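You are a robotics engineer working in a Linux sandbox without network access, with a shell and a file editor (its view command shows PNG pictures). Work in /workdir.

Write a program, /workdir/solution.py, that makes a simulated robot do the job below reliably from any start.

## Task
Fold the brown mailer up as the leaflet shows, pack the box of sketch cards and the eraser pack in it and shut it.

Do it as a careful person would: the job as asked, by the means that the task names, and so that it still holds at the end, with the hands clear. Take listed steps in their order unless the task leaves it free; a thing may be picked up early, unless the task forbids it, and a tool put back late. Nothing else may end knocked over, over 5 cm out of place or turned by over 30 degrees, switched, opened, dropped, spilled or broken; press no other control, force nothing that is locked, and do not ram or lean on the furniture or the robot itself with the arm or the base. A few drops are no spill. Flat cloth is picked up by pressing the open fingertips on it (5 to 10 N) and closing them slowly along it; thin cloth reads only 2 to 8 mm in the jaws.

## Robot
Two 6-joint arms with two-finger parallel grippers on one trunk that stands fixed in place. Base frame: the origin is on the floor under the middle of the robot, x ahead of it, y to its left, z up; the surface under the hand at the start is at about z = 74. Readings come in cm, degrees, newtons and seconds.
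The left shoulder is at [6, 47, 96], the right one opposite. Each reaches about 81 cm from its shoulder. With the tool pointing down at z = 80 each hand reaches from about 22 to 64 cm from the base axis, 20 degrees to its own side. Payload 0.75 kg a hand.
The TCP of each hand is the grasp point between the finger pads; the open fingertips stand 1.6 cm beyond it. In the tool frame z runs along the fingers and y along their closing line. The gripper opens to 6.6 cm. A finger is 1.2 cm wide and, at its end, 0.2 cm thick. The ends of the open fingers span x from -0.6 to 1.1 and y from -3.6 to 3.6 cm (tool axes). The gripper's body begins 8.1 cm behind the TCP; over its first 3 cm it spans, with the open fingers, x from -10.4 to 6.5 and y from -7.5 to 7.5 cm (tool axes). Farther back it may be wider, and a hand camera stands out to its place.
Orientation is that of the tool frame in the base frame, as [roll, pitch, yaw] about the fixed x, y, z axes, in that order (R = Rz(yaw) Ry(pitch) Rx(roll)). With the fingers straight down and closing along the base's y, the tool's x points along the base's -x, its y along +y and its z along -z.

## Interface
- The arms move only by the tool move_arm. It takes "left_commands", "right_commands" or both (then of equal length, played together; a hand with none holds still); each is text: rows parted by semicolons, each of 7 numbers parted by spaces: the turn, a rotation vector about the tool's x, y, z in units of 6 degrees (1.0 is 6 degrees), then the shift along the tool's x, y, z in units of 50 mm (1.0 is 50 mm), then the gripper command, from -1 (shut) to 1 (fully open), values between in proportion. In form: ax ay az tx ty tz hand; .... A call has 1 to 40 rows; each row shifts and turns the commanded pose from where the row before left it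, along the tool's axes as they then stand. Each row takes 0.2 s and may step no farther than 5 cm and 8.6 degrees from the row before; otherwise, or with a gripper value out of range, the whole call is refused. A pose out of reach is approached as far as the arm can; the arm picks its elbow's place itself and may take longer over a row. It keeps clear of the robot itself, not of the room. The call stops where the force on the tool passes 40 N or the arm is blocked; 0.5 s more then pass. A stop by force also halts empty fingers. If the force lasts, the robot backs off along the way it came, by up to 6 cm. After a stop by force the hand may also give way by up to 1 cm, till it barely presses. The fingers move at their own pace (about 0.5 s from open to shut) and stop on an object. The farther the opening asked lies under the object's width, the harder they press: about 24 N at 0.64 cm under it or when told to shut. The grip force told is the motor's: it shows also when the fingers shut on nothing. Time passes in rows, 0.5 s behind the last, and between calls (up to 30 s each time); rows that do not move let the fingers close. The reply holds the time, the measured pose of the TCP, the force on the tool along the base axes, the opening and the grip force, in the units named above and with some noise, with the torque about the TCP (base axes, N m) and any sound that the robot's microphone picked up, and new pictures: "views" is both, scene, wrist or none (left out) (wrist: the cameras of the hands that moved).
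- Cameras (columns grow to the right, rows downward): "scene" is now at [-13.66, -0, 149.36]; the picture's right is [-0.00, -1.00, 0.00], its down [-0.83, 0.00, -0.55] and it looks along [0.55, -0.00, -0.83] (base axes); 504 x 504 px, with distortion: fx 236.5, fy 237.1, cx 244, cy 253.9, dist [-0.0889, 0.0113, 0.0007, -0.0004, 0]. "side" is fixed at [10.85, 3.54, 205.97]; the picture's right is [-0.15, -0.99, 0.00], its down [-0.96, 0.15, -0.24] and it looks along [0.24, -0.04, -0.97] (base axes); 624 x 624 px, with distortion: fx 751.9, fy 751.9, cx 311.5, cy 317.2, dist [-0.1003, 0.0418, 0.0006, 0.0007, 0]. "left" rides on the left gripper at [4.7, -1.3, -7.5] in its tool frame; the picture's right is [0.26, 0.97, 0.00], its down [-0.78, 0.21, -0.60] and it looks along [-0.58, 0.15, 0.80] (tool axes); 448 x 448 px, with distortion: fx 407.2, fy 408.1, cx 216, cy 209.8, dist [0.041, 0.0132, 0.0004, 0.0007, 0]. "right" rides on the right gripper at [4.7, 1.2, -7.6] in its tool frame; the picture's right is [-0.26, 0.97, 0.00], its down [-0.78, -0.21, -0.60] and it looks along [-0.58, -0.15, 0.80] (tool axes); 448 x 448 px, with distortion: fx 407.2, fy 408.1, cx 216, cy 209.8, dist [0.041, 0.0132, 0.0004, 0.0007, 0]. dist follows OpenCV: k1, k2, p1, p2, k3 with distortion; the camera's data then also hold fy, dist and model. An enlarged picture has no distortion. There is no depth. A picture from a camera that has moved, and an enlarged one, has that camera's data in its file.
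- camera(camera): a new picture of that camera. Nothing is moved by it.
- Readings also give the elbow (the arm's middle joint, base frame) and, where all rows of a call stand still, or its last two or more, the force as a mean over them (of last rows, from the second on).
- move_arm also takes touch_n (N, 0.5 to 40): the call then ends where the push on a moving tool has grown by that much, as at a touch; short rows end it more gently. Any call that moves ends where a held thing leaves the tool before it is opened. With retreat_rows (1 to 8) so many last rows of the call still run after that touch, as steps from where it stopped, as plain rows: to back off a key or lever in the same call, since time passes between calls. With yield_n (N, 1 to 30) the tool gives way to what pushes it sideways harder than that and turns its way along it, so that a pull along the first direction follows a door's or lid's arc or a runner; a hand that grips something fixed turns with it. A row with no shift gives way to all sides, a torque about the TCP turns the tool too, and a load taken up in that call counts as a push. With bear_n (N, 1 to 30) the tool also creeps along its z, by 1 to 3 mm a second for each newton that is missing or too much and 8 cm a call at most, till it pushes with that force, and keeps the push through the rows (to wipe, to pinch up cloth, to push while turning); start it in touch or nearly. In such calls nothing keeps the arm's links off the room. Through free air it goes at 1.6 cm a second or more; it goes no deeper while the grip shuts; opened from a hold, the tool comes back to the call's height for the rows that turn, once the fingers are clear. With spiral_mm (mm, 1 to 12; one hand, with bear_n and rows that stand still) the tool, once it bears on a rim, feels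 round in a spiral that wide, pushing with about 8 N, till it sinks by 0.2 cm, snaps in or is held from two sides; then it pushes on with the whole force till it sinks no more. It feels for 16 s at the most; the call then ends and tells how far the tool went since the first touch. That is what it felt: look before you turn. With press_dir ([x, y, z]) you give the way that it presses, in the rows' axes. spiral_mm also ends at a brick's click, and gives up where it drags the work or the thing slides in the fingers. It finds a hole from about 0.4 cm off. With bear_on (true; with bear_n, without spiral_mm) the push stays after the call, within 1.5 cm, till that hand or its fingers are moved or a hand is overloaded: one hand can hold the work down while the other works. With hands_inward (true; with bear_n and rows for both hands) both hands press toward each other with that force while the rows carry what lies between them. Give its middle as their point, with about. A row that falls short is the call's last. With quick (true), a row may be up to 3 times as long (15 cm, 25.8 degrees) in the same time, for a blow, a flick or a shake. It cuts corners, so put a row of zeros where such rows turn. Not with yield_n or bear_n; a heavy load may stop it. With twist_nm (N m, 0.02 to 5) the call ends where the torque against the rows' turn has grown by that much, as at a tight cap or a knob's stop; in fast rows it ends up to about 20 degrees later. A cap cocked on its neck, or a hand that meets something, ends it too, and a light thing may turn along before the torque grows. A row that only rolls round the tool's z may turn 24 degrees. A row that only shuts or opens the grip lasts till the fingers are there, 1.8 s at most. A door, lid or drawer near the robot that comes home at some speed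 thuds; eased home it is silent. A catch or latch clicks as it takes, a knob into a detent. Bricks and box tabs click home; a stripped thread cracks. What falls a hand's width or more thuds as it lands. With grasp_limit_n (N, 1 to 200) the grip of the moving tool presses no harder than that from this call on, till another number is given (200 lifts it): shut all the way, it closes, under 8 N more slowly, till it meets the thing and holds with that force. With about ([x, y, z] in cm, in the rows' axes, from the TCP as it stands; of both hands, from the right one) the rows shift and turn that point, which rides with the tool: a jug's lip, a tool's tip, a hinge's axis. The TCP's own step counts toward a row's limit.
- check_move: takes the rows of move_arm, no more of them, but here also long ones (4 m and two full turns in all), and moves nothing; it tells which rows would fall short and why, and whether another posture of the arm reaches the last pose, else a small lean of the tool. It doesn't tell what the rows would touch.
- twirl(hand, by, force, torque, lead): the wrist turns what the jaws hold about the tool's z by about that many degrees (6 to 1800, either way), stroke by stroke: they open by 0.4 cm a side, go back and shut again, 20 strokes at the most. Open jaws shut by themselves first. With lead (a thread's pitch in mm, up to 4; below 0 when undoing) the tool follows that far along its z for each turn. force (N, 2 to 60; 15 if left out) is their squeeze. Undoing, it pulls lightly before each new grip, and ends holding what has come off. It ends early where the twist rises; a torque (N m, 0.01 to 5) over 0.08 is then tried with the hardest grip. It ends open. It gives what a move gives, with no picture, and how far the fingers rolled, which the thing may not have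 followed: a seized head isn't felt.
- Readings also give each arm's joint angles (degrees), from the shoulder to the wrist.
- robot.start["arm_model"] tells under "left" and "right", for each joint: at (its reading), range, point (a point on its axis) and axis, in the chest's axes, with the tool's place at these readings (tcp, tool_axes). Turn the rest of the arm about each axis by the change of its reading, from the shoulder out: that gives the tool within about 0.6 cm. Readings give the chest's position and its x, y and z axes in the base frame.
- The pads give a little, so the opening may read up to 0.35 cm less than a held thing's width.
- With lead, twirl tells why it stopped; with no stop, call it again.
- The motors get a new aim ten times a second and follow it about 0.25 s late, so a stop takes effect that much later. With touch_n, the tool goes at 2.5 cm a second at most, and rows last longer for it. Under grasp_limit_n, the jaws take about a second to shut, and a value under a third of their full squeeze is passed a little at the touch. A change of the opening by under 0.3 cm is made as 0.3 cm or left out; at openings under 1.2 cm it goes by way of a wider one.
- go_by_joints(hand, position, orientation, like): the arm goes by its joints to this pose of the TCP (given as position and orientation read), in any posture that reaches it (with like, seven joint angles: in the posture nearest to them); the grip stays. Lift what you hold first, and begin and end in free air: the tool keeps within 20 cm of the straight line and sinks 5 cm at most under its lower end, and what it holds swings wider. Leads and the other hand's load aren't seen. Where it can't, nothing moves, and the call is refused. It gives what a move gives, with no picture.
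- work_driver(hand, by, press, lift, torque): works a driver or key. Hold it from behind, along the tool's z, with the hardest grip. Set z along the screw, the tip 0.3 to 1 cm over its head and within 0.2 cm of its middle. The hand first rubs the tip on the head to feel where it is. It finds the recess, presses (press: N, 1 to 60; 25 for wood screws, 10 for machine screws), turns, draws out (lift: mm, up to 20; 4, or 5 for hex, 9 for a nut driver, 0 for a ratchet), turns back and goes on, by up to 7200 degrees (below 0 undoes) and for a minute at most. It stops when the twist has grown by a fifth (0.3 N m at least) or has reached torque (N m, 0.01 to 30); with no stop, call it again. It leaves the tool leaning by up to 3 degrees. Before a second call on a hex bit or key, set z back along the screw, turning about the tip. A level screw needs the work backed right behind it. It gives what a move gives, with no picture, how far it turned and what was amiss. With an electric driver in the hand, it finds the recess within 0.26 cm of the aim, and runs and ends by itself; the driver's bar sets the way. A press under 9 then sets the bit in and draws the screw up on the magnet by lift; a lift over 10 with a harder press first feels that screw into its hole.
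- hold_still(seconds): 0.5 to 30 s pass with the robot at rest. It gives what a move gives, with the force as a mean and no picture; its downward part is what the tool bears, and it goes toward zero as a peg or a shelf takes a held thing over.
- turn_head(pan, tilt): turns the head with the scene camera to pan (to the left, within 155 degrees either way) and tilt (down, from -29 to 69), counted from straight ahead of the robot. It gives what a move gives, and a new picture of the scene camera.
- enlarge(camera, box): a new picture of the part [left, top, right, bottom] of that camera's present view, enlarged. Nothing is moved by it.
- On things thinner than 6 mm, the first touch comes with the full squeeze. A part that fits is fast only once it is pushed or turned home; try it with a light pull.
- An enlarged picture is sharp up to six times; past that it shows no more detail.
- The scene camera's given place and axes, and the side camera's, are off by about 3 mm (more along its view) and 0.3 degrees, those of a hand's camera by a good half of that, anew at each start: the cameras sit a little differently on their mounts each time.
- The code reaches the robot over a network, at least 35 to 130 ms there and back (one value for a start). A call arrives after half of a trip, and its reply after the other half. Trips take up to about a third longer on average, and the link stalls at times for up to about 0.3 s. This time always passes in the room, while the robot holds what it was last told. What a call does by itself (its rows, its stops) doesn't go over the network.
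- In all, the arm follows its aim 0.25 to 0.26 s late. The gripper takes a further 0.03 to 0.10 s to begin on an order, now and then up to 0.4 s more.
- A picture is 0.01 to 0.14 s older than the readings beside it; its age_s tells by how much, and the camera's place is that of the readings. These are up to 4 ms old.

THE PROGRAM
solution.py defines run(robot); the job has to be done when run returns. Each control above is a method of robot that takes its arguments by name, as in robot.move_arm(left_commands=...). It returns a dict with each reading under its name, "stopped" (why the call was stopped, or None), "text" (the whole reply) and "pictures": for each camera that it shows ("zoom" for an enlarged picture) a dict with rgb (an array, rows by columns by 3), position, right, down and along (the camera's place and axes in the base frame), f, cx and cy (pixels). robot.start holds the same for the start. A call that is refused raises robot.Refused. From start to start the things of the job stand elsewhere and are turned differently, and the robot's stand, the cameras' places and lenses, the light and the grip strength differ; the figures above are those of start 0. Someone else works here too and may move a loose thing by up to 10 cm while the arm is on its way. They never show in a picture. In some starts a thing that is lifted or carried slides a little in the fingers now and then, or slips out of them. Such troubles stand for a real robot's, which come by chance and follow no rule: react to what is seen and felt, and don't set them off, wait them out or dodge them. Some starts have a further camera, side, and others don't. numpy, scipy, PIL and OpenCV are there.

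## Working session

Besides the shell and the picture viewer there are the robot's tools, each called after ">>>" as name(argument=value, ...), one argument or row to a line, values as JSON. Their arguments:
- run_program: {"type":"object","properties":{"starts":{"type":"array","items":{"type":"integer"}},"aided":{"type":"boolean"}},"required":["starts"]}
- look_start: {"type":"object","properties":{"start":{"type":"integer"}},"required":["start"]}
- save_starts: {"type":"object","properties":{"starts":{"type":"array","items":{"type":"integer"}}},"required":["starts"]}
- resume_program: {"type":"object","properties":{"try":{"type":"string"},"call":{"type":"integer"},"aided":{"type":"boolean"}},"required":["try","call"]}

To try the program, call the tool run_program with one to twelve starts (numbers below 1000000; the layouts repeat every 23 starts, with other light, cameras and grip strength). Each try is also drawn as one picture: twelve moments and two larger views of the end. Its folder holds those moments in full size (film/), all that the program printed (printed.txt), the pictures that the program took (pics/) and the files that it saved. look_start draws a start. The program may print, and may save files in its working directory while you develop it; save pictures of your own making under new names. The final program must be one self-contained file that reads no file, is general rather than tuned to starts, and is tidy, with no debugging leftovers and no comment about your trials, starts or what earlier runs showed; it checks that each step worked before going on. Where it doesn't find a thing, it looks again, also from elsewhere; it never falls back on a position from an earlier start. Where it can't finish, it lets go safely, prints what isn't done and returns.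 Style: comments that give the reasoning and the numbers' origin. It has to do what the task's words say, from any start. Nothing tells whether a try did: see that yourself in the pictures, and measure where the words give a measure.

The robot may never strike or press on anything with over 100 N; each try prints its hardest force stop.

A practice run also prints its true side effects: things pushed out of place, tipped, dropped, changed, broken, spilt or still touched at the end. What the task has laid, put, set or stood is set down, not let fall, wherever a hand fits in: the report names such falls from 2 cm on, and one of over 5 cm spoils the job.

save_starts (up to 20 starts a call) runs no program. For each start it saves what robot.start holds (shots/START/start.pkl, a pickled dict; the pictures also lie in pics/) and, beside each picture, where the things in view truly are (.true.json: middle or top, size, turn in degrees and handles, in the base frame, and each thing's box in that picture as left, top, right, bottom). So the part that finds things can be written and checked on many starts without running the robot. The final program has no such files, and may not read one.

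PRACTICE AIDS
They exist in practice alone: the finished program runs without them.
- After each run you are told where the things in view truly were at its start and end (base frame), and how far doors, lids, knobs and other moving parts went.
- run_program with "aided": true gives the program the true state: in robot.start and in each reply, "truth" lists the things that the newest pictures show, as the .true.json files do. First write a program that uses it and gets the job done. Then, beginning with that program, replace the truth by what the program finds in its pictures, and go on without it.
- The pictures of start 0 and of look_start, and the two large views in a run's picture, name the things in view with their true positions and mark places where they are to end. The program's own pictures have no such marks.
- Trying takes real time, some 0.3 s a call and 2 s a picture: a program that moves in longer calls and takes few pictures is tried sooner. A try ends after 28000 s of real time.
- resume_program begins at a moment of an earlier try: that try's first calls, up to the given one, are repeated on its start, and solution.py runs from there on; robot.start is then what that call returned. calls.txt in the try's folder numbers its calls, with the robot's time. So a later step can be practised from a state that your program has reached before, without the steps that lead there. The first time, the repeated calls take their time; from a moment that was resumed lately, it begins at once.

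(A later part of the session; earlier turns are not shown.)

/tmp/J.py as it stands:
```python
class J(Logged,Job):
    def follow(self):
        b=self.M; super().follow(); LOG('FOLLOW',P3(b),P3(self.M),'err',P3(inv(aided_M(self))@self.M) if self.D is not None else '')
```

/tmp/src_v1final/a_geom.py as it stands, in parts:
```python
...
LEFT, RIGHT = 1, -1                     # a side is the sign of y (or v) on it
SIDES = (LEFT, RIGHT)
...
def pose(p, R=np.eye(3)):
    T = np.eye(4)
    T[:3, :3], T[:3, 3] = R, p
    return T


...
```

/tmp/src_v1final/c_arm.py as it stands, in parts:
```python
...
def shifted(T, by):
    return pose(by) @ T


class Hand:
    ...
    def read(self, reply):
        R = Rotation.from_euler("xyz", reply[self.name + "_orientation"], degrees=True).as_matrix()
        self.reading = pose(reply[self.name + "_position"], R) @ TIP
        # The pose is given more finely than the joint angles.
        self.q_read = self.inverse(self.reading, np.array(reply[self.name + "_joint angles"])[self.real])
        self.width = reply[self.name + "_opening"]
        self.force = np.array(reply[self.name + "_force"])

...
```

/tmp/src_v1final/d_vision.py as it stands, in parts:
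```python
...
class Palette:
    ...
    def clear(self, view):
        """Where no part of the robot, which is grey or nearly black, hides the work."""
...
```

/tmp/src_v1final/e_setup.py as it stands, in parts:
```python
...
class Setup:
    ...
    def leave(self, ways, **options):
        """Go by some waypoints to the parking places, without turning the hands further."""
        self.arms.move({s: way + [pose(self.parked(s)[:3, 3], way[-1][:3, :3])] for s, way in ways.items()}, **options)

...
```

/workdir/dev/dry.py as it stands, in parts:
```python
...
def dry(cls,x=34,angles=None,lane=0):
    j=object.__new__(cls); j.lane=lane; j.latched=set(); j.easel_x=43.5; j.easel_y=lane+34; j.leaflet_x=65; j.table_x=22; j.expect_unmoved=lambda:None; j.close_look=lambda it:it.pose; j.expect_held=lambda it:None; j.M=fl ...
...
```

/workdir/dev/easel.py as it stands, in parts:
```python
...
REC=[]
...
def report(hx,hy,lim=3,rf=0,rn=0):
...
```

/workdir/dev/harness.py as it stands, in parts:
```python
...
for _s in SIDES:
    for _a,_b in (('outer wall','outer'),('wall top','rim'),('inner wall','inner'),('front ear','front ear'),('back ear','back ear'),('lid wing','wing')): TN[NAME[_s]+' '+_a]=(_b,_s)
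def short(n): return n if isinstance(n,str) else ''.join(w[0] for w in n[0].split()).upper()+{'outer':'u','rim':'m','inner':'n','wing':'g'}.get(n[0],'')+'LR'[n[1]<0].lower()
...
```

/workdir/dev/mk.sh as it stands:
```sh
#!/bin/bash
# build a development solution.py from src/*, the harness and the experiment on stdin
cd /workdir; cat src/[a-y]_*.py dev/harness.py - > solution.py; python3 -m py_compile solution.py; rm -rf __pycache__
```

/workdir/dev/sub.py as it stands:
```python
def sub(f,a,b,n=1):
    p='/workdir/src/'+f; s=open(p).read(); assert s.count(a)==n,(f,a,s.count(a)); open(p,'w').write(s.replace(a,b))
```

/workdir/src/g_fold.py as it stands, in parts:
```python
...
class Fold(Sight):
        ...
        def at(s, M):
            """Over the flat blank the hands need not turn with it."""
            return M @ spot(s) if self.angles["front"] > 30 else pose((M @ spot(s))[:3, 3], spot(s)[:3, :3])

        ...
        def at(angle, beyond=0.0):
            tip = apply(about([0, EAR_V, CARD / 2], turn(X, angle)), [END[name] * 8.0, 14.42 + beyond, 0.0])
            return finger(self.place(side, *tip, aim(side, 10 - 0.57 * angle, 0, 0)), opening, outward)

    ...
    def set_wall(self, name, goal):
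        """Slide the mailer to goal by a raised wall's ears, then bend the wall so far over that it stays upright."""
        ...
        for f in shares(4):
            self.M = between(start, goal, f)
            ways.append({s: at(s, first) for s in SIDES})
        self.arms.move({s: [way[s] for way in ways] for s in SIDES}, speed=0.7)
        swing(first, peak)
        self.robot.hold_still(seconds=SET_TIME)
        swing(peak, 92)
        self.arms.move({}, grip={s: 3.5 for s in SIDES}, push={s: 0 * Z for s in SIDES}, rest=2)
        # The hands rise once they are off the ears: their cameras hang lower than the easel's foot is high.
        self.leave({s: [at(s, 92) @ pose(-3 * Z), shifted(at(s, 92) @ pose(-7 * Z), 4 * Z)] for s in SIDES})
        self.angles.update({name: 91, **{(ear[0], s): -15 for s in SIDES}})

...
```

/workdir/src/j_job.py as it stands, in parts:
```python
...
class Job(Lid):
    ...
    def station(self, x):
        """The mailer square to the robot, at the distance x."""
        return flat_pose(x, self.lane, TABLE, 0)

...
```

```bash
cd /workdir; python3 - <<'E'
exec(open('dev/sub.py').read())
sub('g_fold.py','''        # The hands rise once they are off the ears: their cameras hang lower than the easel's foot is high.
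        self.leave({s: [at(s, 92) @ pose(-3 * Z), shifted(at(s, 92) @ pose(-7 * Z), 4 * Z)] for s in SIDES})
''','''        # The hands rise before they back out, as their cameras hang lower than the top of the easel's foot.
        self.leave({s: [shifted(at(s, 92), 3 * Z), shifted(at(s, 92) @ pose(-7 * Z), 4 * Z)] for s in SIDES})
''')
E
python3 dev/dry.py <<'E' 2>&1 | grep -v "^swing\|^pinch\|^set_wall"
exec(open('/workdir/dev/easel.py').read())
for ear in (0,-15,15):
  for h,x0 in (((49,33.5),32.5),((54,28.5),34)):
    REC.clear(); j=dry(Job,x0,lane=-5.5,angles={'back':74,('back ear',LEFT):ear,('back ear',RIGHT):ear})
    j.set_wall('back',j.station(BACK_X)); report(*h,lim=2.5,rf=3,rn=3)
for first in (60,80,88):
    REC.clear(); j=dry(Job,32.5,lane=-5.5,angles={'back':first})
    j.set_wall('back',j.station(BACK_X)); report(49,33.5,lim=2.5,rf=3,rn=3)
E
grep -h "^LOOK" runs/092_*/log.txt runs/097*/log.txt | grep -E " back=(6|7)" | cut -c1-150 | head -12
```

```text
leave:927<set_wall [12] l:Wgl/f=-0.7@0 r:Wgr/f=-0.7@0
holder 49 33.5
     come<set_wall hand/holder=2.4
     set_wall hand/holder=1.2
     swing<set_wall hand/holder=1.0
     leave<set_wall hand/holder=1.4
leave:927<set_wall [12] l:Wgl/f=-0.7@0 r:Wgr/f=-0.7@0
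holder 54 28.5
     come<set_wall hand/cup=1.2
     set_wall hand/cup=2.0
     swing<set_wall hand/holder=1.1
leave:927<set_wall [12] l:Wgl/f=-0.7@0 r:Wgr/f=-0.7@0
holder 49 33.5
     come<set_wall hand/holder=2.4
     set_wall hand/holder=1.2
     swing<set_wall hand/holder=1.0
     leave<set_wall hand/holder=1.4
leave:927<set_wall [12] l:Wgl/f=-0.7@0 r:Wgr/f=-0.7@0
holder 54 28.5
     come<set_wall hand/cup=1.2
     set_wall hand/cup=2.0
     swing<set_wall hand/holder=1.1
leave:927<set_wall [12] l:Wgl/f=-0.5@0 r:Wgr/f=-0.5@0
holder 49 33.5
     swing<set_wall hand/holder=1.1
     set_wall hand/holder=1.4
     leave<set_wall hand/holder=1.5
leave:927<set_wall [12] l:Wgl/f=-0.5@0 r:Wgr/f=-0.5@0
holder 54 28.5
     come<set_wall hand/cup=1.5
     set_wall hand/cup=2.3
     swing<set_wall hand/holder=1.5
holder 49 33.5
     swing<set_wall hand/holder=1.0
     set_wall hand/holder=1.1
     leave<set_wall hand/holder=1.3
holder 49 33.5
     come<set_wall hand/holder=1.7
     set_wall hand/holder=1.2
     pinch<set_wall hand/holder=2.2
     swing<set_wall hand/holder=1.0
     leave<set_wall hand/holder=1.3
holder 49 33.5
     come<set_wall hand/holder=2.3
     set_wall hand/holder=1.1
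     pinch<set_wall hand/holder=2.5
     swing<set_wall hand/holder=1.1
     leave<set_wall hand/holder=1.2
LOOK #84 t189 (34.41 0.02 -4.4) err (0.01 0.03 0.1) tilt 0 misfit [0.3] back=75 BEl=2 BEr=5
LOOK #84 t194 (33.24 -5.46 -0.2) err (-0.09 0.02 0.2) tilt 0 misfit [0.1] back=75 BEl=0 BEr=4
LOOK #84 t187 (35.12 -1.42 -0.1) err (-0.02 -0.06 -0.2) tilt 0 misfit [0.7] back=75 BEl=0 BEr=5
LOOK #94 t218 (34.84 -6.97 1.3) err (-0.10 -0.07 0.1) tilt 0 misfit [1.2] back=75 BEl=1 BEr=4
LOOK #109 t256 (35.55 -5.17 -9.5) err (0.02 0.03 -0.1) tilt 0 misfit [0.3] back=66 BEl=2 BEr=2
LOOK #85 t196 (35.86 0.39 -8.8) err (-0.02 -0.01 0.1) tilt 0 misfit [1.4] back=65 BEl=-0 BEr=4
LOOK #91 t200 (34.95 0.79 -5.8) err (-0.05 -0.02 -0.2) tilt 0 misfit [0.4] back=75 BEl=0 BEr=4
LOOK #96 t221 (34.89 0.95 -6.5) err (-0.04 0.03 0.0) tilt 0 misfit [1.4] back=74 BEl=0 BEr=6
LOOK #93 t215 (34.71 -5.46 -0.4) err (0.04 -0.08 -0.1) tilt 0 misfit [0.3] back=74 BEl=1 BEr=4
LOOK #104 t235 (32.89 -6.33 -2.5) err (-0.08 -0.07 0.2) tilt 0 misfit [0.3] back=75 BEl=-0 BEr=5
LOOK #88 t201 (33.19 -6.46 -0.8) err (-0.07 -0.00 0.3) tilt 0 misfit [0.0] back=76 BEl=0 BEr=5
```

```bash
cd /workdir; (cat /tmp/J.py; echo "def run(robot): play_stages(fresh(robot,J))") | dev/mk.sh; cat dev/brief.sh
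```

```text
#!/bin/bash
# brief.sh NNN : troubles, and looks that are far off the truth or fit badly
cd /workdir; python3 - "$1" <<'PY'
import sys,glob,re
for d in sorted(glob.glob('runs/%s_*'%sys.argv[1])):
    L=open(d+'/log.txt').read().split('\n'); out=[]; st=''; looks=0
    for k,l in enumerate(L):
        if l.startswith('===='): st=l.split()[-1]; looks=0
        if l.startswith('M '): print('==',d[5:],l)
        if l.startswith(('!!','UNMOVED')): print('  s'+st,l[:150],'<',L[k-1].strip()[:110] if 'done' not in l else '')
        if l.startswith('LOOK'):
            looks+=1
            m=re.search(r'err \((\S+) (\S+) (\S+)\)',l); mis=eval(re.search(r'misfit (\[.*?\])',l).group(1))
            far=[x for x in re.findall(r'(\w+)=(-?\d+)/(-?\d+)',l) if abs(int(x[1])-int(x[2]))>12 and not(st=='11' and x[0][:2] in('Wg','In','FE','BE') and looks>2)]
            if m and (max(abs(float(m.group(1))),abs(float(m.group(2))))>.45 or abs(float(m.group(3)))>1.5) or len(mis)!=1 or mis[0]>10 or far or looks>{'3':4,'4':3,'5':1,'6':1,'7':2,'8':2,'9':1,'10':1,'11':3}.get(st,2): print('  s'+st,l[:170])
PY
```

>>> run_program(
  starts=[41,43,44,45,139,142,35],
  aided=true,
)

```text
start 41: the program ran to its end; ended at 1020 s after 355 calls; force stops 0; side effects: none; picture: runs/098_start41/film.png
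truly, at the start (base frame, cm): brown mailer middle [38.5, -15.8, 74.1], turned -83.0 degrees; box of sketch cards middle [54.2, -39.5, 74.9], turned -97.0 degrees; brown mailer inside top [38.9, -15.7, 74.3], turned -83.0 degrees; eraser pack middle [42.2, 10.2, 74.9], turned -156.0 degrees; brown mailer left inner wall middle [36.3, 2.0, 74.1], turned to 0.0 degrees (shut 90.0, open 0.0); brown mailer left wall top middle [36.6, -0.9, 74.1], turned to 0.0 degrees (shut 90.0, open 0.0); brown mailer left outer wall middle [37.0, -3.9, 74.1], turned to -0.0 degrees (shut 90.0, open 0.0); brown mailer left front ear middle [28.7, -5.4, 74.1], turned to -0.0 degrees (shut 90.0, open 0.0); brown mailer left back ear middle [45.4, -3.3, 74.1], turned to 0.0 degrees (shut 90.0, open 0.0); brown mailer right inner wall middle [40.7, -33.6, 74.1], turned to 0.0 degrees (shut 90.0, open 0.0); brown mailer right wall top middle [40.4, -30.7, 74.1], turned to 0.0 degrees (shut 90.0, open 0.0); brown mailer right outer wall middle [40.0, -27.7, 74.1], turned to -0.0 degrees (shut 90.0, open 0.0); brown mailer right front ear middle [31.6, -28.3, 74.1], turned to -0.0 degrees (shut 90.0, open 0.0); brown mailer right back ear middle [48.3, -26.2, 74.1], turned to 0.0 degrees (shut 90.0, open 0.0); brown mailer front wall middle [30.0, -16.9, 74.1], turned to 0.0 degrees (shut 90.0, open 0.0); brown mailer left lid wing middle [54.2, -3.6, 74.1], turned to 0.0 degrees (shut 90.0, open 0.0)
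truly, at the end (base frame, cm): brown mailer middle [47.6, -1.2, 74.1], turned -90.0 degrees; box of sketch cards middle [48.2, -3.9, 75.2], turned 2.0 degrees; brown mailer inside top [48.0, -1.2, 74.3], turned -90.0 degrees; eraser pack middle [47.5, 2.4, 75.2], turned -180.0 degrees; stump cup middle [39.0, 31.0, 77.0], turned -80.0 degrees; board clip middle [50.8, 24.5, 77.9], turned -90.0 degrees; board clip middle [50.8, 32.5, 77.9], turned -90.0 degrees; drawing board middle [58.0, 28.5, 82.2], turned -90.0 degrees; brown mailer right wall top middle [47.7, -10.2, 79.5], turned to 87.6 degrees (shut 90.0, open 0.0); brown mailer right front ear middle [44.3, -10.2, 76.7], turned to 89.5 degrees (shut 90.0, open 0.0); brown mailer left wall top middle [47.6, 7.8, 79.5], turned to 87.8 degrees (shut 90.0, open 0.0); brown mailer right outer wall middle [47.7, -10.5, 76.8], turned to 89.5 degrees (shut 90.0, open 0.0); brown mailer left front ear middle [44.2, 7.8, 76.7], turned to 89.5 degrees (shut 90.0, open 0.0); brown mailer right lid wing middle [47.7, -9.4, 77.3], turned to 88.8 degrees (shut 90.0, open 0.0); brown mailer right inner wall middle [47.7, -9.8, 76.9], turned to 91.6 degrees (shut 90.0, open 0.0); board holder middle [54.0, 28.5, 76.0], turned -90.0 degrees
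truly, parts that move: brown mailer left inner wall turns from 90 (shut) to 0 (open) degrees: 0 at the start, 0 to 113.3 on the way, 92 at the end; brown mailer left wall top turns from 90 (shut) to 0 (open) degrees: 0 at the start, -0.1 to 98.7 on the way, 87.8 at the end; brown mailer left outer wall turns from 90 (shut) to 0 (open) degrees: -0 at the start, -0 to 90.6 on the way, 90.5 at the end; brown mailer left front ear turns from 90 (shut) to 0 (open) degrees: -0 at the start, -46.2 to 172 on the way, 89.5 at the end; brown mailer left back ear turns from 90 (shut) to 0 (open) degrees: 0 at the start, -46.7 to 172 on the way, 90 at the end; brown mailer right inner wall turns from 90 (shut) to 0 (open) degrees: 0 at the start, 0 to 111.4 on the way, 91.6 at the end; brown mailer right wall top turns from 90 (shut) to 0 (open) degrees: 0 at the start, 0 to 98.5 on the way, 87.6 at the end; brown mailer right outer wall turns from 90 (shut) to 0 (open) degrees: -0 at the start, -0 to 90.6 on the way, 89.5 at the end
Looking again, as the left hand did not get where it was meant to.
all done, t=1020

start 43: the program ran to its end; ended at 949 s after 341 calls; force stops 0; side effects: none; picture: runs/098_start43/film.png
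truly, at the start (base frame, cm): brown mailer middle [32.4, -17.8, 74.1], turned -63.0 degrees; box of sketch cards middle [54.9, -38.7, 74.9], turned 84.0 degrees; brown mailer inside top [32.7, -17.7, 74.3], turned -63.0 degrees; eraser pack middle [50.8, 5.9, 74.9], turned -161.0 degrees; brown mailer right front ear middle [30.1, -32.0, 74.1], turned to -0.0 degrees (shut 90.0, open 0.0); brown mailer right wall top middle [39.1, -31.2, 74.1], turned to 0.0 degrees (shut 90.0, open 0.0); brown mailer right inner wall middle [40.4, -33.8, 74.1], turned to 0.0 degrees (shut 90.0, open 0.0); brown mailer right outer wall middle [37.8, -28.6, 74.1], turned to -0.0 degrees (shut 90.0, open 0.0); brown mailer left back ear middle [34.7, -3.7, 74.1], turned to 0.0 degrees (shut 90.0, open 0.0); brown mailer left lid wing middle [43.1, -1.1, 74.1], turned to 0.0 degrees (shut 90.0, open 0.0); brown mailer left wall top middle [25.6, -4.5, 74.1], turned to 0.0 degrees (shut 90.0, open 0.0); brown mailer left outer wall middle [27.0, -7.1, 74.1], turned to -0.0 degrees (shut 90.0, open 0.0); brown mailer left inner wall middle [24.3, -1.8, 74.1], turned to 0.0 degrees (shut 90.0, open 0.0); brown mailer right back ear middle [45.1, -24.4, 74.1], turned to 0.0 degrees (shut 90.0, open 0.0); brown mailer front wall middle [24.8, -21.7, 74.1], turned to 0.0 degrees (shut 90.0, open 0.0); brown mailer back wall middle [40.0, -14.0, 74.1], turned to -0.0 degrees (shut 90.0, open 0.0)
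truly, at the end (base frame, cm): brown mailer middle [47.5, -1.5, 74.1], turned -89.0 degrees; box of sketch cards middle [48.5, -4.1, 75.2], turned -179.0 degrees; brown mailer inside top [47.9, -1.5, 74.3], turned -89.0 degrees; eraser pack middle [47.1, 2.3, 75.2], turned -180.0 degrees; stump cup middle [34.0, 36.0, 77.0], turned -80.0 degrees; board clip middle [45.8, 29.5, 77.9], turned -90.0 degrees; board clip middle [45.8, 37.5, 77.9], turned -90.0 degrees; drawing board middle [53.0, 33.5, 82.2], turned -90.0 degrees; board holder middle [49.0, 33.5, 76.0], turned -90.0 degrees; brown mailer right wall top middle [47.6, -10.5, 79.5], turned to 87.6 degrees (shut 90.0, open 0.0); brown mailer right front ear middle [44.3, -10.5, 76.7], turned to 89.5 degrees (shut 90.0, open 0.0); brown mailer left wall top middle [47.3, 7.6, 79.5], turned to 88.6 degrees (shut 90.0, open 0.0); brown mailer left front ear middle [44.0, 7.5, 76.7], turned to 89.5 degrees (shut 90.0, open 0.0); brown mailer right outer wall middle [47.6, -10.8, 76.8], turned to 89.5 degrees (shut 90.0, open 0.0); brown mailer right lid wing middle [47.6, -9.7, 77.3], turned to 88.8 degrees (shut 90.0, open 0.0); brown mailer right inner wall middle [47.6, -10.1, 76.9], turned to 91.6 degrees (shut 90.0, open 0.0)
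truly, parts that move: brown mailer right front ear turns from 90 (shut) to 0 (open) degrees: -0 at the start, -45.9 to 172 on the way, 89.5 at the end; brown mailer right wall top turns from 90 (shut) to 0 (open) degrees: 0 at the start, 0 to 98.9 on the way, 87.6 at the end; brown mailer right inner wall turns from 90 (shut) to 0 (open) degrees: 0 at the start, 0 to 111.2 on the way, 91.6 at the end; brown mailer right outer wall turns from 90 (shut) to 0 (open) degrees: -0 at the start, -0 to 90.5 on the way, 89.5 at the end; brown mailer left back ear turns from 90 (shut) to 0 (open) degrees: 0 at the start, -48 to 172 on the way, 90.2 at the end; brown mailer left lid wing turns from 90 (shut) to 0 (open) degrees: 0 at the start, -1.7 to 88.8 on the way, 87.6 at the end; brown mailer left wall top turns from 90 (shut) to 0 (open) degrees: 0 at the start, 0 to 98.9 on the way, 88.6 at the end; brown mailer left outer wall turns from 90 (shut) to 0 (open) degrees: -0 at the start, -0 to 90.6 on the way, 90.5 at the end
all done, t=949

start 44: the program ran to its end; ended at 1046 s after 382 calls; force stops 0; side effects: none; picture: runs/098_start44/film.png
truly, at the start (base frame, cm): brown mailer middle [31.1, -8.9, 74.1], turned -95.0 degrees; box of sketch cards middle [63.9, -36.9, 74.9], turned 152.0 degrees; brown mailer inside top [31.5, -8.9, 74.3], turned -95.0 degrees; eraser pack middle [56.6, 12.4, 74.9], turned -122.0 degrees; brown mailer left wall top middle [32.3, 6.1, 74.1], turned to 0.0 degrees (shut 90.0, open 0.0); brown mailer left front ear middle [23.6, 3.4, 74.1], turned to -0.0 degrees (shut 90.0, open 0.0); brown mailer left outer wall middle [32.1, 3.1, 74.1], turned to -0.0 degrees (shut 90.0, open 0.0); brown mailer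 left inner wall middle [32.5, 9.0, 74.1], turned to 0.0 degrees (shut 90.0, open 0.0); brown mailer left back ear middle [40.4, 2.0, 74.1], turned to 0.0 degrees (shut 90.0, open 0.0); brown mailer front wall middle [22.6, -8.2, 74.1], turned to 0.0 degrees (shut 90.0, open 0.0); brown mailer back wall middle [39.6, -9.6, 74.1], turned to -0.0 degrees (shut 90.0, open 0.0); brown mailer left lid wing middle [49.0, -0.2, 74.1], turned to 0.0 degrees (shut 90.0, open 0.0); board clip middle [45.8, 29.5, 77.9], turned -90.0 degrees; brown mailer lid middle [48.0, -10.2, 74.1], turned to -0.0 degrees (shut 90.0, open 0.0); brown mailer right front ear middle [21.8, -19.7, 74.1], turned to -0.0 degrees (shut 90.0, open 0.0); brown mailer right outer wall middle [30.1, -20.8, 74.1], turned to -0.0 degrees (shut 90.0, open 0.0)
truly, at the end (base frame, cm): brown mailer middle [48.3, -0.7, 74.1], turned -88.0 degrees; box of sketch cards middle [49.2, -3.5, 75.2], turned -179.0 degrees; brown mailer inside top [48.7, -0.7, 74.3], turned -88.0 degrees; eraser pack middle [48.1, 2.8, 75.2], turned -179.0 degrees; stump cup middle [34.0, 36.0, 77.0], turned -80.0 degrees; board clip middle [45.8, 29.5, 77.9], turned -90.0 degrees; drawing board middle [53.0, 33.5, 82.2], turned -90.0 degrees; board clip middle [45.8, 37.5, 77.9], turned -90.0 degrees; board holder middle [49.0, 33.5, 76.0], turned -90.0 degrees; brown mailer right wall top middle [48.5, -9.8, 79.5], turned to 87.7 degrees (shut 90.0, open 0.0); brown mailer right front ear middle [45.2, -9.8, 76.7], turned to 89.5 degrees (shut 90.0, open 0.0); brown mailer left wall top middle [48.0, 8.3, 79.5], turned to 87.9 degrees (shut 90.0, open 0.0); brown mailer right outer wall middle [48.5, -10.1, 76.8], turned to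 89.5 degrees (shut 90.0, open 0.0); brown mailer left front ear middle [44.7, 8.2, 76.7], turned to 89.9 degrees (shut 90.0, open 0.0); brown mailer right lid wing middle [48.5, -9.0, 77.3], turned to 88.8 degrees (shut 90.0, open 0.0); brown mailer right inner wall middle [48.5, -9.4, 76.9], turned to 91.6 degrees (shut 90.0, open 0.0)
truly, parts that move: brown mailer left wall top turns from 90 (shut) to 0 (open) degrees: 0 at the start, 0 to 98.7 on the way, 87.9 at the end; brown mailer left front ear turns from 90 (shut) to 0 (open) degrees: -0 at the start, -46.1 to 172 on the way, 89.9 at the end; brown mailer left outer wall turns from 90 (shut) to 0 (open) degrees: -0 at the start, -0 to 90.5 on the way, 89.9 at the end; brown mailer left inner wall turns from 90 (shut) to 0 (open) degrees: 0 at the start, 0 to 114.8 on the way, 92.1 at the end; brown mailer left back ear turns from 90 (shut) to 0 (open) degrees: 0 at the start, -48.3 to 172 on the way, 90 at the end; brown mailer front wall turns from 90 (shut) to 0 (open) degrees: 0 at the start, 0 to 153.9 on the way, 89.4 at the end; brown mailer back wall turns from 90 (shut) to 0 (open) degrees: -0 at the start, -0 to 154.1 on the way, 90.8 at the end; brown mailer left lid wing turns from 90 (shut) to 0 (open) degrees: 0 at the start, -1.5 to 88.6 on the way, 88 at the end
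Looking again, as the box of sketch cards is not where it was seen.
Looking again, as the box of sketch cards is not where it was seen.
Looking again, as the left hand did not get where it was meant to.
all done, t=1046

start 45: the program ran to its end; ended at 985 s after 353 calls; force stops 0; side effects: none; picture: runs/098_start45/film.png
truly, at the start (base frame, cm): brown mailer middle [30.6, -11.6, 74.1], turned -103.0 degrees; box of sketch cards middle [44.0, -41.8, 74.9], turned 135.0 degrees; brown mailer inside top [31.0, -11.6, 74.3], turned -103.0 degrees; eraser pack middle [41.5, 12.8, 74.9], turned -111.0 degrees; brown mailer left wall top middle [33.9, 3.1, 74.1], turned to 0.0 degrees (shut 90.0, open 0.0); brown mailer left inner wall middle [34.5, 5.9, 74.1], turned to 0.0 degrees (shut 90.0, open 0.0); brown mailer left outer wall middle [33.2, 0.2, 74.1], turned to -0.0 degrees (shut 90.0, open 0.0); brown mailer left back ear middle [41.3, -2.1, 74.1], turned to 0.0 degrees (shut 90.0, open 0.0); brown mailer left front ear middle [24.9, 1.6, 74.1], turned to -0.0 degrees (shut 90.0, open 0.0); brown mailer right inner wall middle [26.7, -29.0, 74.1], turned to 0.0 degrees (shut 90.0, open 0.0); brown mailer right back ear middle [36.3, -24.7, 74.1], turned to 0.0 degrees (shut 90.0, open 0.0); brown mailer right wall top middle [27.3, -26.2, 74.1], turned to 0.0 degrees (shut 90.0, open 0.0); brown mailer right outer wall middle [28.0, -23.3, 74.1], turned to -0.0 degrees (shut 90.0, open 0.0); brown mailer left lid wing middle [49.5, -5.4, 74.1], turned to 0.0 degrees (shut 90.0, open 0.0); brown mailer back wall middle [38.9, -13.4, 74.1], turned to -0.0 degrees (shut 90.0, open 0.0); brown mailer front wall middle [22.3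, -9.7, 74.1], turned to 0.0 degrees (shut 90.0, open 0.0)
truly, at the end (base frame, cm): brown mailer middle [48.0, -0.6, 74.1], turned -91.0 degrees; box of sketch cards middle [48.3, -3.6, 75.2], turned -180.0 degrees; brown mailer inside top [48.4, -0.7, 74.3], turned -91.0 degrees; eraser pack middle [48.0, 3.2, 75.2], turned 179.0 degrees; stump cup middle [34.0, 36.0, 77.0], turned -80.0 degrees; board clip middle [45.8, 29.5, 77.9], turned -90.0 degrees; board clip middle [45.8, 37.5, 77.9], turned -90.0 degrees; drawing board middle [53.0, 33.5, 82.2], turned -90.0 degrees; brown mailer right wall top middle [47.9, -9.7, 79.5], turned to 86.1 degrees (shut 90.0, open 0.0); board holder middle [49.0, 33.5, 76.0], turned -90.0 degrees; brown mailer right front ear middle [44.6, -9.6, 76.7], turned to 89.5 degrees (shut 90.0, open 0.0); brown mailer right outer wall middle [47.9, -10.0, 76.8], turned to 89.5 degrees (shut 90.0, open 0.0); brown mailer left wall top middle [48.1, 8.4, 79.5], turned to 87.5 degrees (shut 90.0, open 0.0); brown mailer right lid wing middle [47.9, -8.9, 77.3], turned to 88.8 degrees (shut 90.0, open 0.0); brown mailer right inner wall middle [47.9, -9.3, 76.9], turned to 93.2 degrees (shut 90.0, open 0.0); brown mailer left front ear middle [44.8, 8.4, 76.7], turned to 89.5 degrees (shut 90.0, open 0.0)
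truly, parts that move: brown mailer left wall top turns from 90 (shut) to 0 (open) degrees: 0 at the start, 0 to 98.8 on the way, 87.5 at the end; brown mailer left inner wall turns from 90 (shut) to 0 (open) degrees: 0 at the start, 0 to 114.6 on the way, 92.1 at the end; brown mailer left outer wall turns from 90 (shut) to 0 (open) degrees: -0 at the start, -0.1 to 90.6 on the way, 89.7 at the end; brown mailer left back ear turns from 90 (shut) to 0 (open) degrees: 0 at the start, -47.8 to 172 on the way, 89.5 at the end; brown mailer left front ear turns from 90 (shut) to 0 (open) degrees: -0 at the start, -46.8 to 172 on the way, 89.5 at the end; brown mailer right inner wall turns from 90 (shut) to 0 (open) degrees: 0 at the start, 0 to 118.3 on the way, 93.2 at the end; brown mailer right back ear turns from 90 (shut) to 0 (open) degrees: 0 at the start, -47.7 to 172 on the way, 89.5 at the end; brown mailer right wall top turns from 90 (shut) to 0 (open) degrees: 0 at the start, 0 to 99.5 on the way, 86.1 at the end
Looking again, as the right hand did not get where it was meant to.
all done, t=985

start 139: the program ran to its end; ended at 951 s after 340 calls; force stops 0; side effects: none; picture: runs/098_start139/film.png
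truly, at the start (base frame, cm): brown mailer middle [39.2, -14.4, 74.1], turned -89.0 degrees; box of sketch cards middle [54.5, -30.6, 74.9], turned 164.0 degrees; brown mailer inside top [39.6, -14.4, 74.3], turned -89.0 degrees; eraser pack middle [55.5, 4.5, 74.9], turned -156.0 degrees; brown mailer left inner wall middle [38.8, 3.5, 74.1], turned to 0.0 degrees (shut 90.0, open 0.0); brown mailer left wall top middle [38.9, 0.6, 74.1], turned to 0.0 degrees (shut 90.0, open 0.0); brown mailer right inner wall middle [39.7, -32.3, 74.1], turned to 0.0 degrees (shut 90.0, open 0.0); brown mailer left outer wall middle [38.9, -2.4, 74.1], turned to -0.0 degrees (shut 90.0, open 0.0); brown mailer left front ear middle [30.5, -3.1, 74.1], turned to -0.0 degrees (shut 90.0, open 0.0); brown mailer right wall top middle [39.6, -29.4, 74.1], turned to 0.0 degrees (shut 90.0, open 0.0); brown mailer right outer wall middle [39.5, -26.4, 74.1], turned to -0.0 degrees (shut 90.0, open 0.0); brown mailer right back ear middle [48.0, -25.8, 74.1], turned to 0.0 degrees (shut 90.0, open 0.0); brown mailer left back ear middle [47.4, -2.6, 74.1], turned to 0.0 degrees (shut 90.0, open 0.0); brown mailer right front ear middle [31.1, -26.2, 74.1], turned to -0.0 degrees (shut 90.0, open 0.0); brown mailer front wall middle [30.7, -14.6, 74.1], turned to 0.0 degrees (shut 90.0, open 0.0); brown mailer right lid wing middle [56.6, -24.1, 74.1], turned to 0.0 degrees (shut 90.0, open 0.0)
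truly, at the end (base frame, cm): brown mailer middle [48.2, -2.0, 74.1], turned -89.0 degrees; box of sketch cards middle [48.5, -4.8, 75.2], turned -179.0 degrees; brown mailer inside top [48.6, -2.0, 74.3], turned -89.0 degrees; eraser pack middle [48.1, 1.8, 75.2], turned 179.0 degrees; stump cup middle [34.0, 36.0, 77.0], turned -80.0 degrees; board clip middle [45.8, 29.5, 77.9], turned -90.0 degrees; drawing board middle [53.0, 33.5, 82.2], turned -90.0 degrees; board clip middle [45.8, 37.5, 77.9], turned -90.0 degrees; board holder middle [49.0, 33.5, 76.0], turned -90.0 degrees; brown mailer right wall top middle [48.3, -11.0, 79.5], turned to 87.4 degrees (shut 90.0, open 0.0); brown mailer right front ear middle [45.0, -11.0, 76.7], turned to 89.5 degrees (shut 90.0, open 0.0); brown mailer left wall top middle [48.1, 7.1, 79.5], turned to 87.0 degrees (shut 90.0, open 0.0); brown mailer right outer wall middle [48.3, -11.3, 76.8], turned to 89.5 degrees (shut 90.0, open 0.0); brown mailer left front ear middle [44.8, 7.0, 76.7], turned to 89.5 degrees (shut 90.0, open 0.0); brown mailer right lid wing middle [48.3, -10.2, 77.3], turned to 88.8 degrees (shut 90.0, open 0.0); brown mailer right inner wall middle [48.3, -10.6, 76.9], turned to 91.8 degrees (shut 90.0, open 0.0)
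truly, parts that move: brown mailer left inner wall turns from 90 (shut) to 0 (open) degrees: 0 at the start, 0 to 113.1 on the way, 92.3 at the end; brown mailer left wall top turns from 90 (shut) to 0 (open) degrees: 0 at the start, 0 to 98.6 on the way, 87 at the end; brown mailer right inner wall turns from 90 (shut) to 0 (open) degrees: 0 at the start, 0 to 107.9 on the way, 91.8 at the end; brown mailer left outer wall turns from 90 (shut) to 0 (open) degrees: -0 at the start, -0 to 90.6 on the way, 89.5 at the end; brown mailer left front ear turns from 90 (shut) to 0 (open) degrees: -0 at the start, -46.1 to 172 on the way, 89.5 at the end; brown mailer right wall top turns from 90 (shut) to 0 (open) degrees: 0 at the start, 0 to 99.4 on the way, 87.4 at the end; brown mailer right outer wall turns from 90 (shut) to 0 (open) degrees: -0 at the start, -0 to 90.5 on the way, 89.5 at the end; brown mailer right back ear turns from 90 (shut) to 0 (open) degrees: 0 at the start, -48.3 to 172 on the way, 89.5 at the end
all done, t=950

start 142: the program ran to its end; ended at 991 s after 354 calls; force stops 0; side effects: none; picture: runs/098_start142/film.png
truly, at the start (base frame, cm): brown mailer middle [35.9, -5.5, 74.1], turned -121.0 degrees; box of sketch cards middle [50.4, -34.3, 74.9], turned 160.0 degrees; brown mailer inside top [36.2, -5.7, 74.3], turned -121.0 degrees; eraser pack middle [63.7, 12.1, 74.9], turned 114.0 degrees; pencil ledge middle [31.5, 58.0, 75.1], turned -90.0 degrees; easel base middle [45.5, 60.0, 75.0], turned -90.0 degrees; cross rail middle [37.5, 84.5, 76.2], turned -90.0 degrees; easel side middle [52.5, 80.5, 82.1], turned -90.0 degrees; brown mailer right lid wing middle [45.4, -23.0, 74.1], turned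 to 0.0 degrees (shut 90.0, open 0.0); cross rail middle [42.5, 84.5, 76.2], turned -90.0 degrees; brown mailer right back ear middle [37.2, -19.8, 74.1], turned to 0.0 degrees (shut 90.0, open 0.0); slotted rack middle [47.5, 84.5, 74.9], turned -90.0 degrees; brown mailer lid middle [50.5, -14.2, 74.1], turned to -0.0 degrees (shut 90.0, open 0.0); brown mailer back wall middle [43.3, -9.9, 74.1], turned to -0.0 degrees (shut 90.0, open 0.0); brown mailer tuck flap middle [57.4, -18.3, 74.1], turned to -0.0 degrees (shut 90.0, open 0.0); brown mailer right outer wall middle [29.8, -15.8, 74.1], turned to -0.0 degrees (shut 90.0, open 0.0)
truly, at the end (base frame, cm): brown mailer middle [48.2, -1.8, 74.1], turned -91.0 degrees; box of sketch cards middle [48.4, -4.2, 75.2], turned 179.0 degrees; brown mailer inside top [48.6, -1.8, 74.3], turned -91.0 degrees; eraser pack middle [48.3, 1.9, 75.2], turned -1.0 degrees; stump cup middle [39.0, 36.0, 77.0], turned -80.0 degrees; board clip middle [50.8, 29.5, 77.9], turned -90.0 degrees; board clip middle [50.8, 37.5, 77.9], turned -90.0 degrees; drawing board middle [58.0, 33.5, 82.2], turned -90.0 degrees; brown mailer right wall top middle [48.0, -10.9, 79.5], turned to 87.8 degrees (shut 90.0, open 0.0); brown mailer right front ear middle [44.7, -10.8, 76.7], turned to 89.5 degrees (shut 90.0, open 0.0); brown mailer left wall top middle [48.3, 7.2, 79.5], turned to 87.5 degrees (shut 90.0, open 0.0); brown mailer right lid wing middle [47.9, -10.1, 77.6], turned to 88.6 degrees (shut 90.0, open 0.0); brown mailer right outer wall middle [48.0, -11.2, 76.8], turned to 89.5 degrees (shut 90.0, open 0.0); brown mailer left front ear middle [45.0, 7.2, 76.7], turned to 89.5 degrees (shut 90.0, open 0.0); board holder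 middle [54.0, 33.5, 76.0], turned -90.0 degrees; brown mailer right inner wall middle [48.0, -10.5, 76.9], turned to 91.5 degrees (shut 90.0, open 0.0)
truly, parts that move: brown mailer right lid wing turns from 90 (shut) to 0 (open) degrees: 0 at the start, 0 to 88.6 on the way, 88.6 at the end; brown mailer right back ear turns from 90 (shut) to 0 (open) degrees: 0 at the start, -48.3 to 172 on the way, 89.5 at the end; brown mailer lid turns from 90 (shut) to 0 (open) degrees: -0 at the start, -1.6 to 88.3 on the way, 88.3 at the end; brown mailer back wall turns from 90 (shut) to 0 (open) degrees: -0 at the start, -0 to 153.7 on the way, 91.3 at the end; brown mailer tuck flap turns from 90 (shut) to 0 (open) degrees: -0 at the start, -0 to 125.9 on the way, 91.2 at the end; brown mailer right outer wall turns from 90 (shut) to 0 (open) degrees: -0 at the start, -0 to 90.5 on the way, 89.5 at the end; brown mailer right wall top turns from 90 (shut) to 0 (open) degrees: 0 at the start, 0 to 99.3 on the way, 87.8 at the end; brown mailer right inner wall turns from 90 (shut) to 0 (open) degrees: 0 at the start, 0 to 111.4 on the way, 91.5 at the end
Looking again, as the left hand did not get where it was meant to.
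all done, t=991

start 35: the program ran to its end; ended at 904 s after 320 calls; force stops 0; side effects: none; picture: runs/098_start35/film.png
truly, at the start (base frame, cm): brown mailer middle [29.9, 4.0, 74.1], turned -110.0 degrees; box of sketch cards middle [41.5, -21.9, 74.9], turned 179.0 degrees; brown mailer inside top [30.3, 3.9, 74.3], turned -110.0 degrees; eraser pack middle [49.4, 18.5, 74.9], turned 56.0 degrees; brown mailer right back ear middle [33.9, -9.7, 74.1], turned to 0.0 degrees (shut 90.0, open 0.0); brown mailer right wall top middle [24.8, -10.1, 74.1], turned to 0.0 degrees (shut 90.0, open 0.0); brown mailer right outer wall middle [25.8, -7.3, 74.1], turned to -0.0 degrees (shut 90.0, open 0.0); brown mailer right lid wing middle [42.6, -11.3, 74.1], turned to 0.0 degrees (shut 90.0, open 0.0); brown mailer right inner wall middle [23.8, -12.8, 74.1], turned to 0.0 degrees (shut 90.0, open 0.0); brown mailer back wall middle [38.0, 1.1, 74.1], turned to -0.0 degrees (shut 90.0, open 0.0); brown mailer left inner wall middle [36.0, 20.9, 74.1], turned to 0.0 degrees (shut 90.0, open 0.0); brown mailer left wall top middle [35.0, 18.1, 74.1], turned to 0.0 degrees (shut 90.0, open 0.0); brown mailer left outer wall middle [34.0, 15.3, 74.1], turned to -0.0 degrees (shut 90.0, open 0.0); brown mailer lid middle [45.8, -1.7, 74.1], turned to -0.0 degrees (shut 90.0, open 0.0); brown mailer right front ear middle [18.1, -4.0, 74.1], turned to -0.0 degrees (shut 90.0, open 0.0); brown mailer left back ear middle [41.7, 12.1, 74.1], turned to 0.0 degrees (shut 90.0, open 0.0)
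truly, at the end (base frame, cm): brown mailer middle [48.5, -1.1, 74.1], turned -88.0 degrees; box of sketch cards middle [49.6, -4.0, 75.2], turned -178.0 degrees; brown mailer inside top [48.9, -1.1, 74.3], turned -88.0 degrees; eraser pack middle [48.3, 2.5, 75.2], turned 2.0 degrees; board clip middle [40.8, 44.5, 77.9], turned -90.0 degrees; drawing board middle [48.0, 48.5, 82.2], turned -90.0 degrees; brown mailer right wall top middle [48.8, -10.1, 79.5], turned to 87.6 degrees (shut 90.0, open 0.0); brown mailer right front ear middle [45.5, -10.2, 76.7], turned to 89.5 degrees (shut 90.0, open 0.0); brown mailer left wall top middle [48.3, 7.9, 79.5], turned to 87.8 degrees (shut 90.0, open 0.0); stump cup middle [29.0, 51.0, 77.0], turned -80.0 degrees; brown mailer right outer wall middle [48.8, -10.5, 76.8], turned to 89.5 degrees (shut 90.0, open 0.0); brown mailer right lid wing middle [48.8, -9.4, 77.3], turned to 88.8 degrees (shut 90.0, open 0.0); brown mailer right inner wall middle [48.8, -9.8, 76.9], turned to 91.7 degrees (shut 90.0, open 0.0); brown mailer left front ear middle [44.9, 7.8, 76.7], turned to 89.5 degrees (shut 90.0, open 0.0); board clip middle [40.8, 52.5, 77.9], turned -90.0 degrees; brown mailer left outer wall middle [48.2, 8.2, 76.8], turned to 89.5 degrees (shut 90.0, open 0.0)
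truly, parts that move: brown mailer right back ear turns from 90 (shut) to 0 (open) degrees: 0 at the start, -47.7 to 172 on the way, 89.5 at the end; brown mailer right wall top turns from 90 (shut) to 0 (open) degrees: 0 at the start, 0 to 99.4 on the way, 87.6 at the end; brown mailer right outer wall turns from 90 (shut) to 0 (open) degrees: -0 at the start, -0 to 90.5 on the way, 89.5 at the end; brown mailer right lid wing turns from 90 (shut) to 0 (open) degrees: 0 at the start, 0 to 88.8 on the way, 88.8 at the end; brown mailer right inner wall turns from 90 (shut) to 0 (open) degrees: 0 at the start, 0 to 111 on the way, 91.7 at the end; brown mailer back wall turns from 90 (shut) to 0 (open) degrees: -0 at the start, -0 to 153.7 on the way, 90.8 at the end; brown mailer left inner wall turns from 90 (shut) to 0 (open) degrees: 0 at the start, 0 to 111.3 on the way, 91.7 at the end; brown mailer left wall top turns from 90 (shut) to 0 (open) degrees: 0 at the start, 0 to 99 on the way, 87.8 at the end
all done, t=904
```

```bash
cd /workdir; ls; ls runs | tail -5; dev/brief.sh 098 2>&1 | head -150
```

```text
dev
pics
runs
shots
solution.py
src
src_v1
start0
098_start35
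098_start41
098_start43
098_start44
098_start45
== 098_start139 M (39.66 -13.78 2.0) easel 43.6 24.6 leaflet 67.6 table 22.4
  s9 LOOK #277 t752 (39.64 -5.78 -0.6) err (-0.22 -0.10 0.0) tilt 0 misfit [0.0] 
  s11 !! all done, t=950 < 
== 098_start142 M (35.90 -5.21 -30.1) easel 48.0 24.2 leaflet 68.8 table 23.6
  s2 !! Looking again, as the left hand did not get where it was meant to. < #41 come:934<slide | l 10.2 27.4 3.8 lag 0.6 -0.2 0.8 F -6 1 1 o0.00
  s2 LOOK #69 t144 (35.90 -5.21 -30.2) err (0.00 0.01 -0.1) tilt 0 misfit [0.4] 
  s9 LOOK #289 t789 (39.89 -5.25 -1.8) err (-0.09 0.00 -0.3) tilt 0 misfit [0.0] 
  s11 !! all done, t=991 < 
== 098_start35 M (29.91 3.88 -20.9) easel 39.2 38.6 leaflet 60.4 table 22.8
  s11 !! all done, t=904 < 
== 098_start41 M (38.98 -15.96 6.9) easel 49.2 18.6 leaflet 70.8 table 23.6
  s8 !! Looking again, as the left hand did not get where it was meant to. < #226 come:934<lift_side | l -6.5 2.8 5.6 lag 0.6 -0.3 0.7 F 0 -2 2 o3.60 | r -3.3 -20.5 3.7 lag 0.1 -0.0 -0.2 
  s8 LOOK #266 t751 (39.15 -8.55 0.5) err (-0.12 -0.08 -0.2) tilt 0 misfit [0.3] Our=90 Inr=94/99 FEr=98/90
  s9 LOOK #292 t815 (39.75 -5.75 -0.3) err (-0.10 -0.09 0.1) tilt 0 misfit [0.7] FEr=98/90
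  s11 !! all done, t=1020 < 
== 098_start43 M (33.22 -17.72 26.8) easel 44.4 23.8 leaflet 63.6 table 23.2
  s9 LOOK #276 t749 (39.75 -5.75 0.1) err (-0.24 -0.01 -0.1) tilt 0 misfit [0.0] 
  s11 !! all done, t=949 < 
== 098_start44 M (30.86 -9.19 -5.3) easel 43.6 23.4 leaflet 66.4 table 22.8
  s1 !! Looking again, as the box of sketch cards is not where it was seen. < >> taken
  s1 !! Looking again, as the box of sketch cards is not where it was seen. < >> taken
  s1 LOOK #58 t116 (30.86 -9.19 -5.3) err (-0.00 0.00 -0.0) tilt 0 misfit [0.1] 
  s1 LOOK #71 t137 (30.86 -9.19 -5.3) err (-0.00 0.00 -0.0) tilt 0 misfit [4.3] 
  s8 !! Looking again, as the left hand did not get where it was meant to. < #253 come:934<lift_side | l -6.6 2.9 5.1 lag 0.7 -0.4 1.2 F 1 -0 2 o3.58 | r -2.9 -20.5 3.7 lag -0.3 0.0 -0.1 
  s8 LOOK #293 t784 (38.71 -8.19 1.0) err (-0.15 0.01 -0.0) tilt 0 misfit [0.0] Our=89 Inr=94/100
  s9 LOOK #319 t846 (39.93 -5.60 0.9) err (-0.11 -0.09 0.4) tilt 0 misfit [0.0] 
  s11 !! all done, t=1046 < 
== 098_start45 M (30.69 -12.11 -12.9) easel 43.6 23.4 leaflet 65.2 table 22.4
  s9 LOOK #279 t754 (39.68 -5.68 -0.7) err (-0.18 -0.00 -0.5) tilt 0 misfit [0.1] Rmr=88/80 Inr=90/99
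  s11 !! Looking again, as the right hand did not get where it was meant to. < #314 come:934<wings_in | l 5.5 13.7 15.9 lag 0.2 -0.0 0.2 F -5 4 -0 o3.51 | r 4.9 -14.0 15.5 lag 0.7 0.4 0.7 F
  s11 LOOK #336 t912 (47.66 -1.49 -0.7) err (-0.33 -0.08 0.3) tilt 0 misfit [0.3] lid=30 tuck=6/51 Wgl=78 Rmr=88/80 Wgr=79
  s11 LOOK #353 t985 (47.94 -1.32 -0.7) err (-0.24 -0.05 0.4) tilt 0 misfit [0.2] lid=93 tuck=90 Wgl=68 Inr=94 Wgr=88
  s11 !! all done, t=985 < 
```

```bash
cd /workdir; cat dev/final.sh; wc -l src/*; grep -c "leant on" runs/098*/log.txt
```

```text
#!/bin/bash
# build the final solution.py
cd /workdir; cat src/*.py | grep -v '^ *@noted(' > solution.py; python3 -m py_compile solution.py; rm -rf __pycache__
awk 'length>120{print FNR": "length}' solution.py; wc -l solution.py
   102 src/a_geom.py
    79 src/b_model.py
   269 src/c_arm.py
   222 src/d_vision.py
   217 src/d_w_fit.py
   215 src/e_setup.py
   179 src/f_sight.py
   313 src/g_fold.py
   222 src/h_pack.py
   157 src/i_lid.py
   149 src/j_job.py
    12 src/z_run.py
  2136 total
runs/098_start139/log.txt:0
runs/098_start142/log.txt:0
runs/098_start35/log.txt:0
runs/098_start41/log.txt:0
runs/098_start43/log.txt:0
runs/098_start44/log.txt:0
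runs/098_start45/log.txt:0
```

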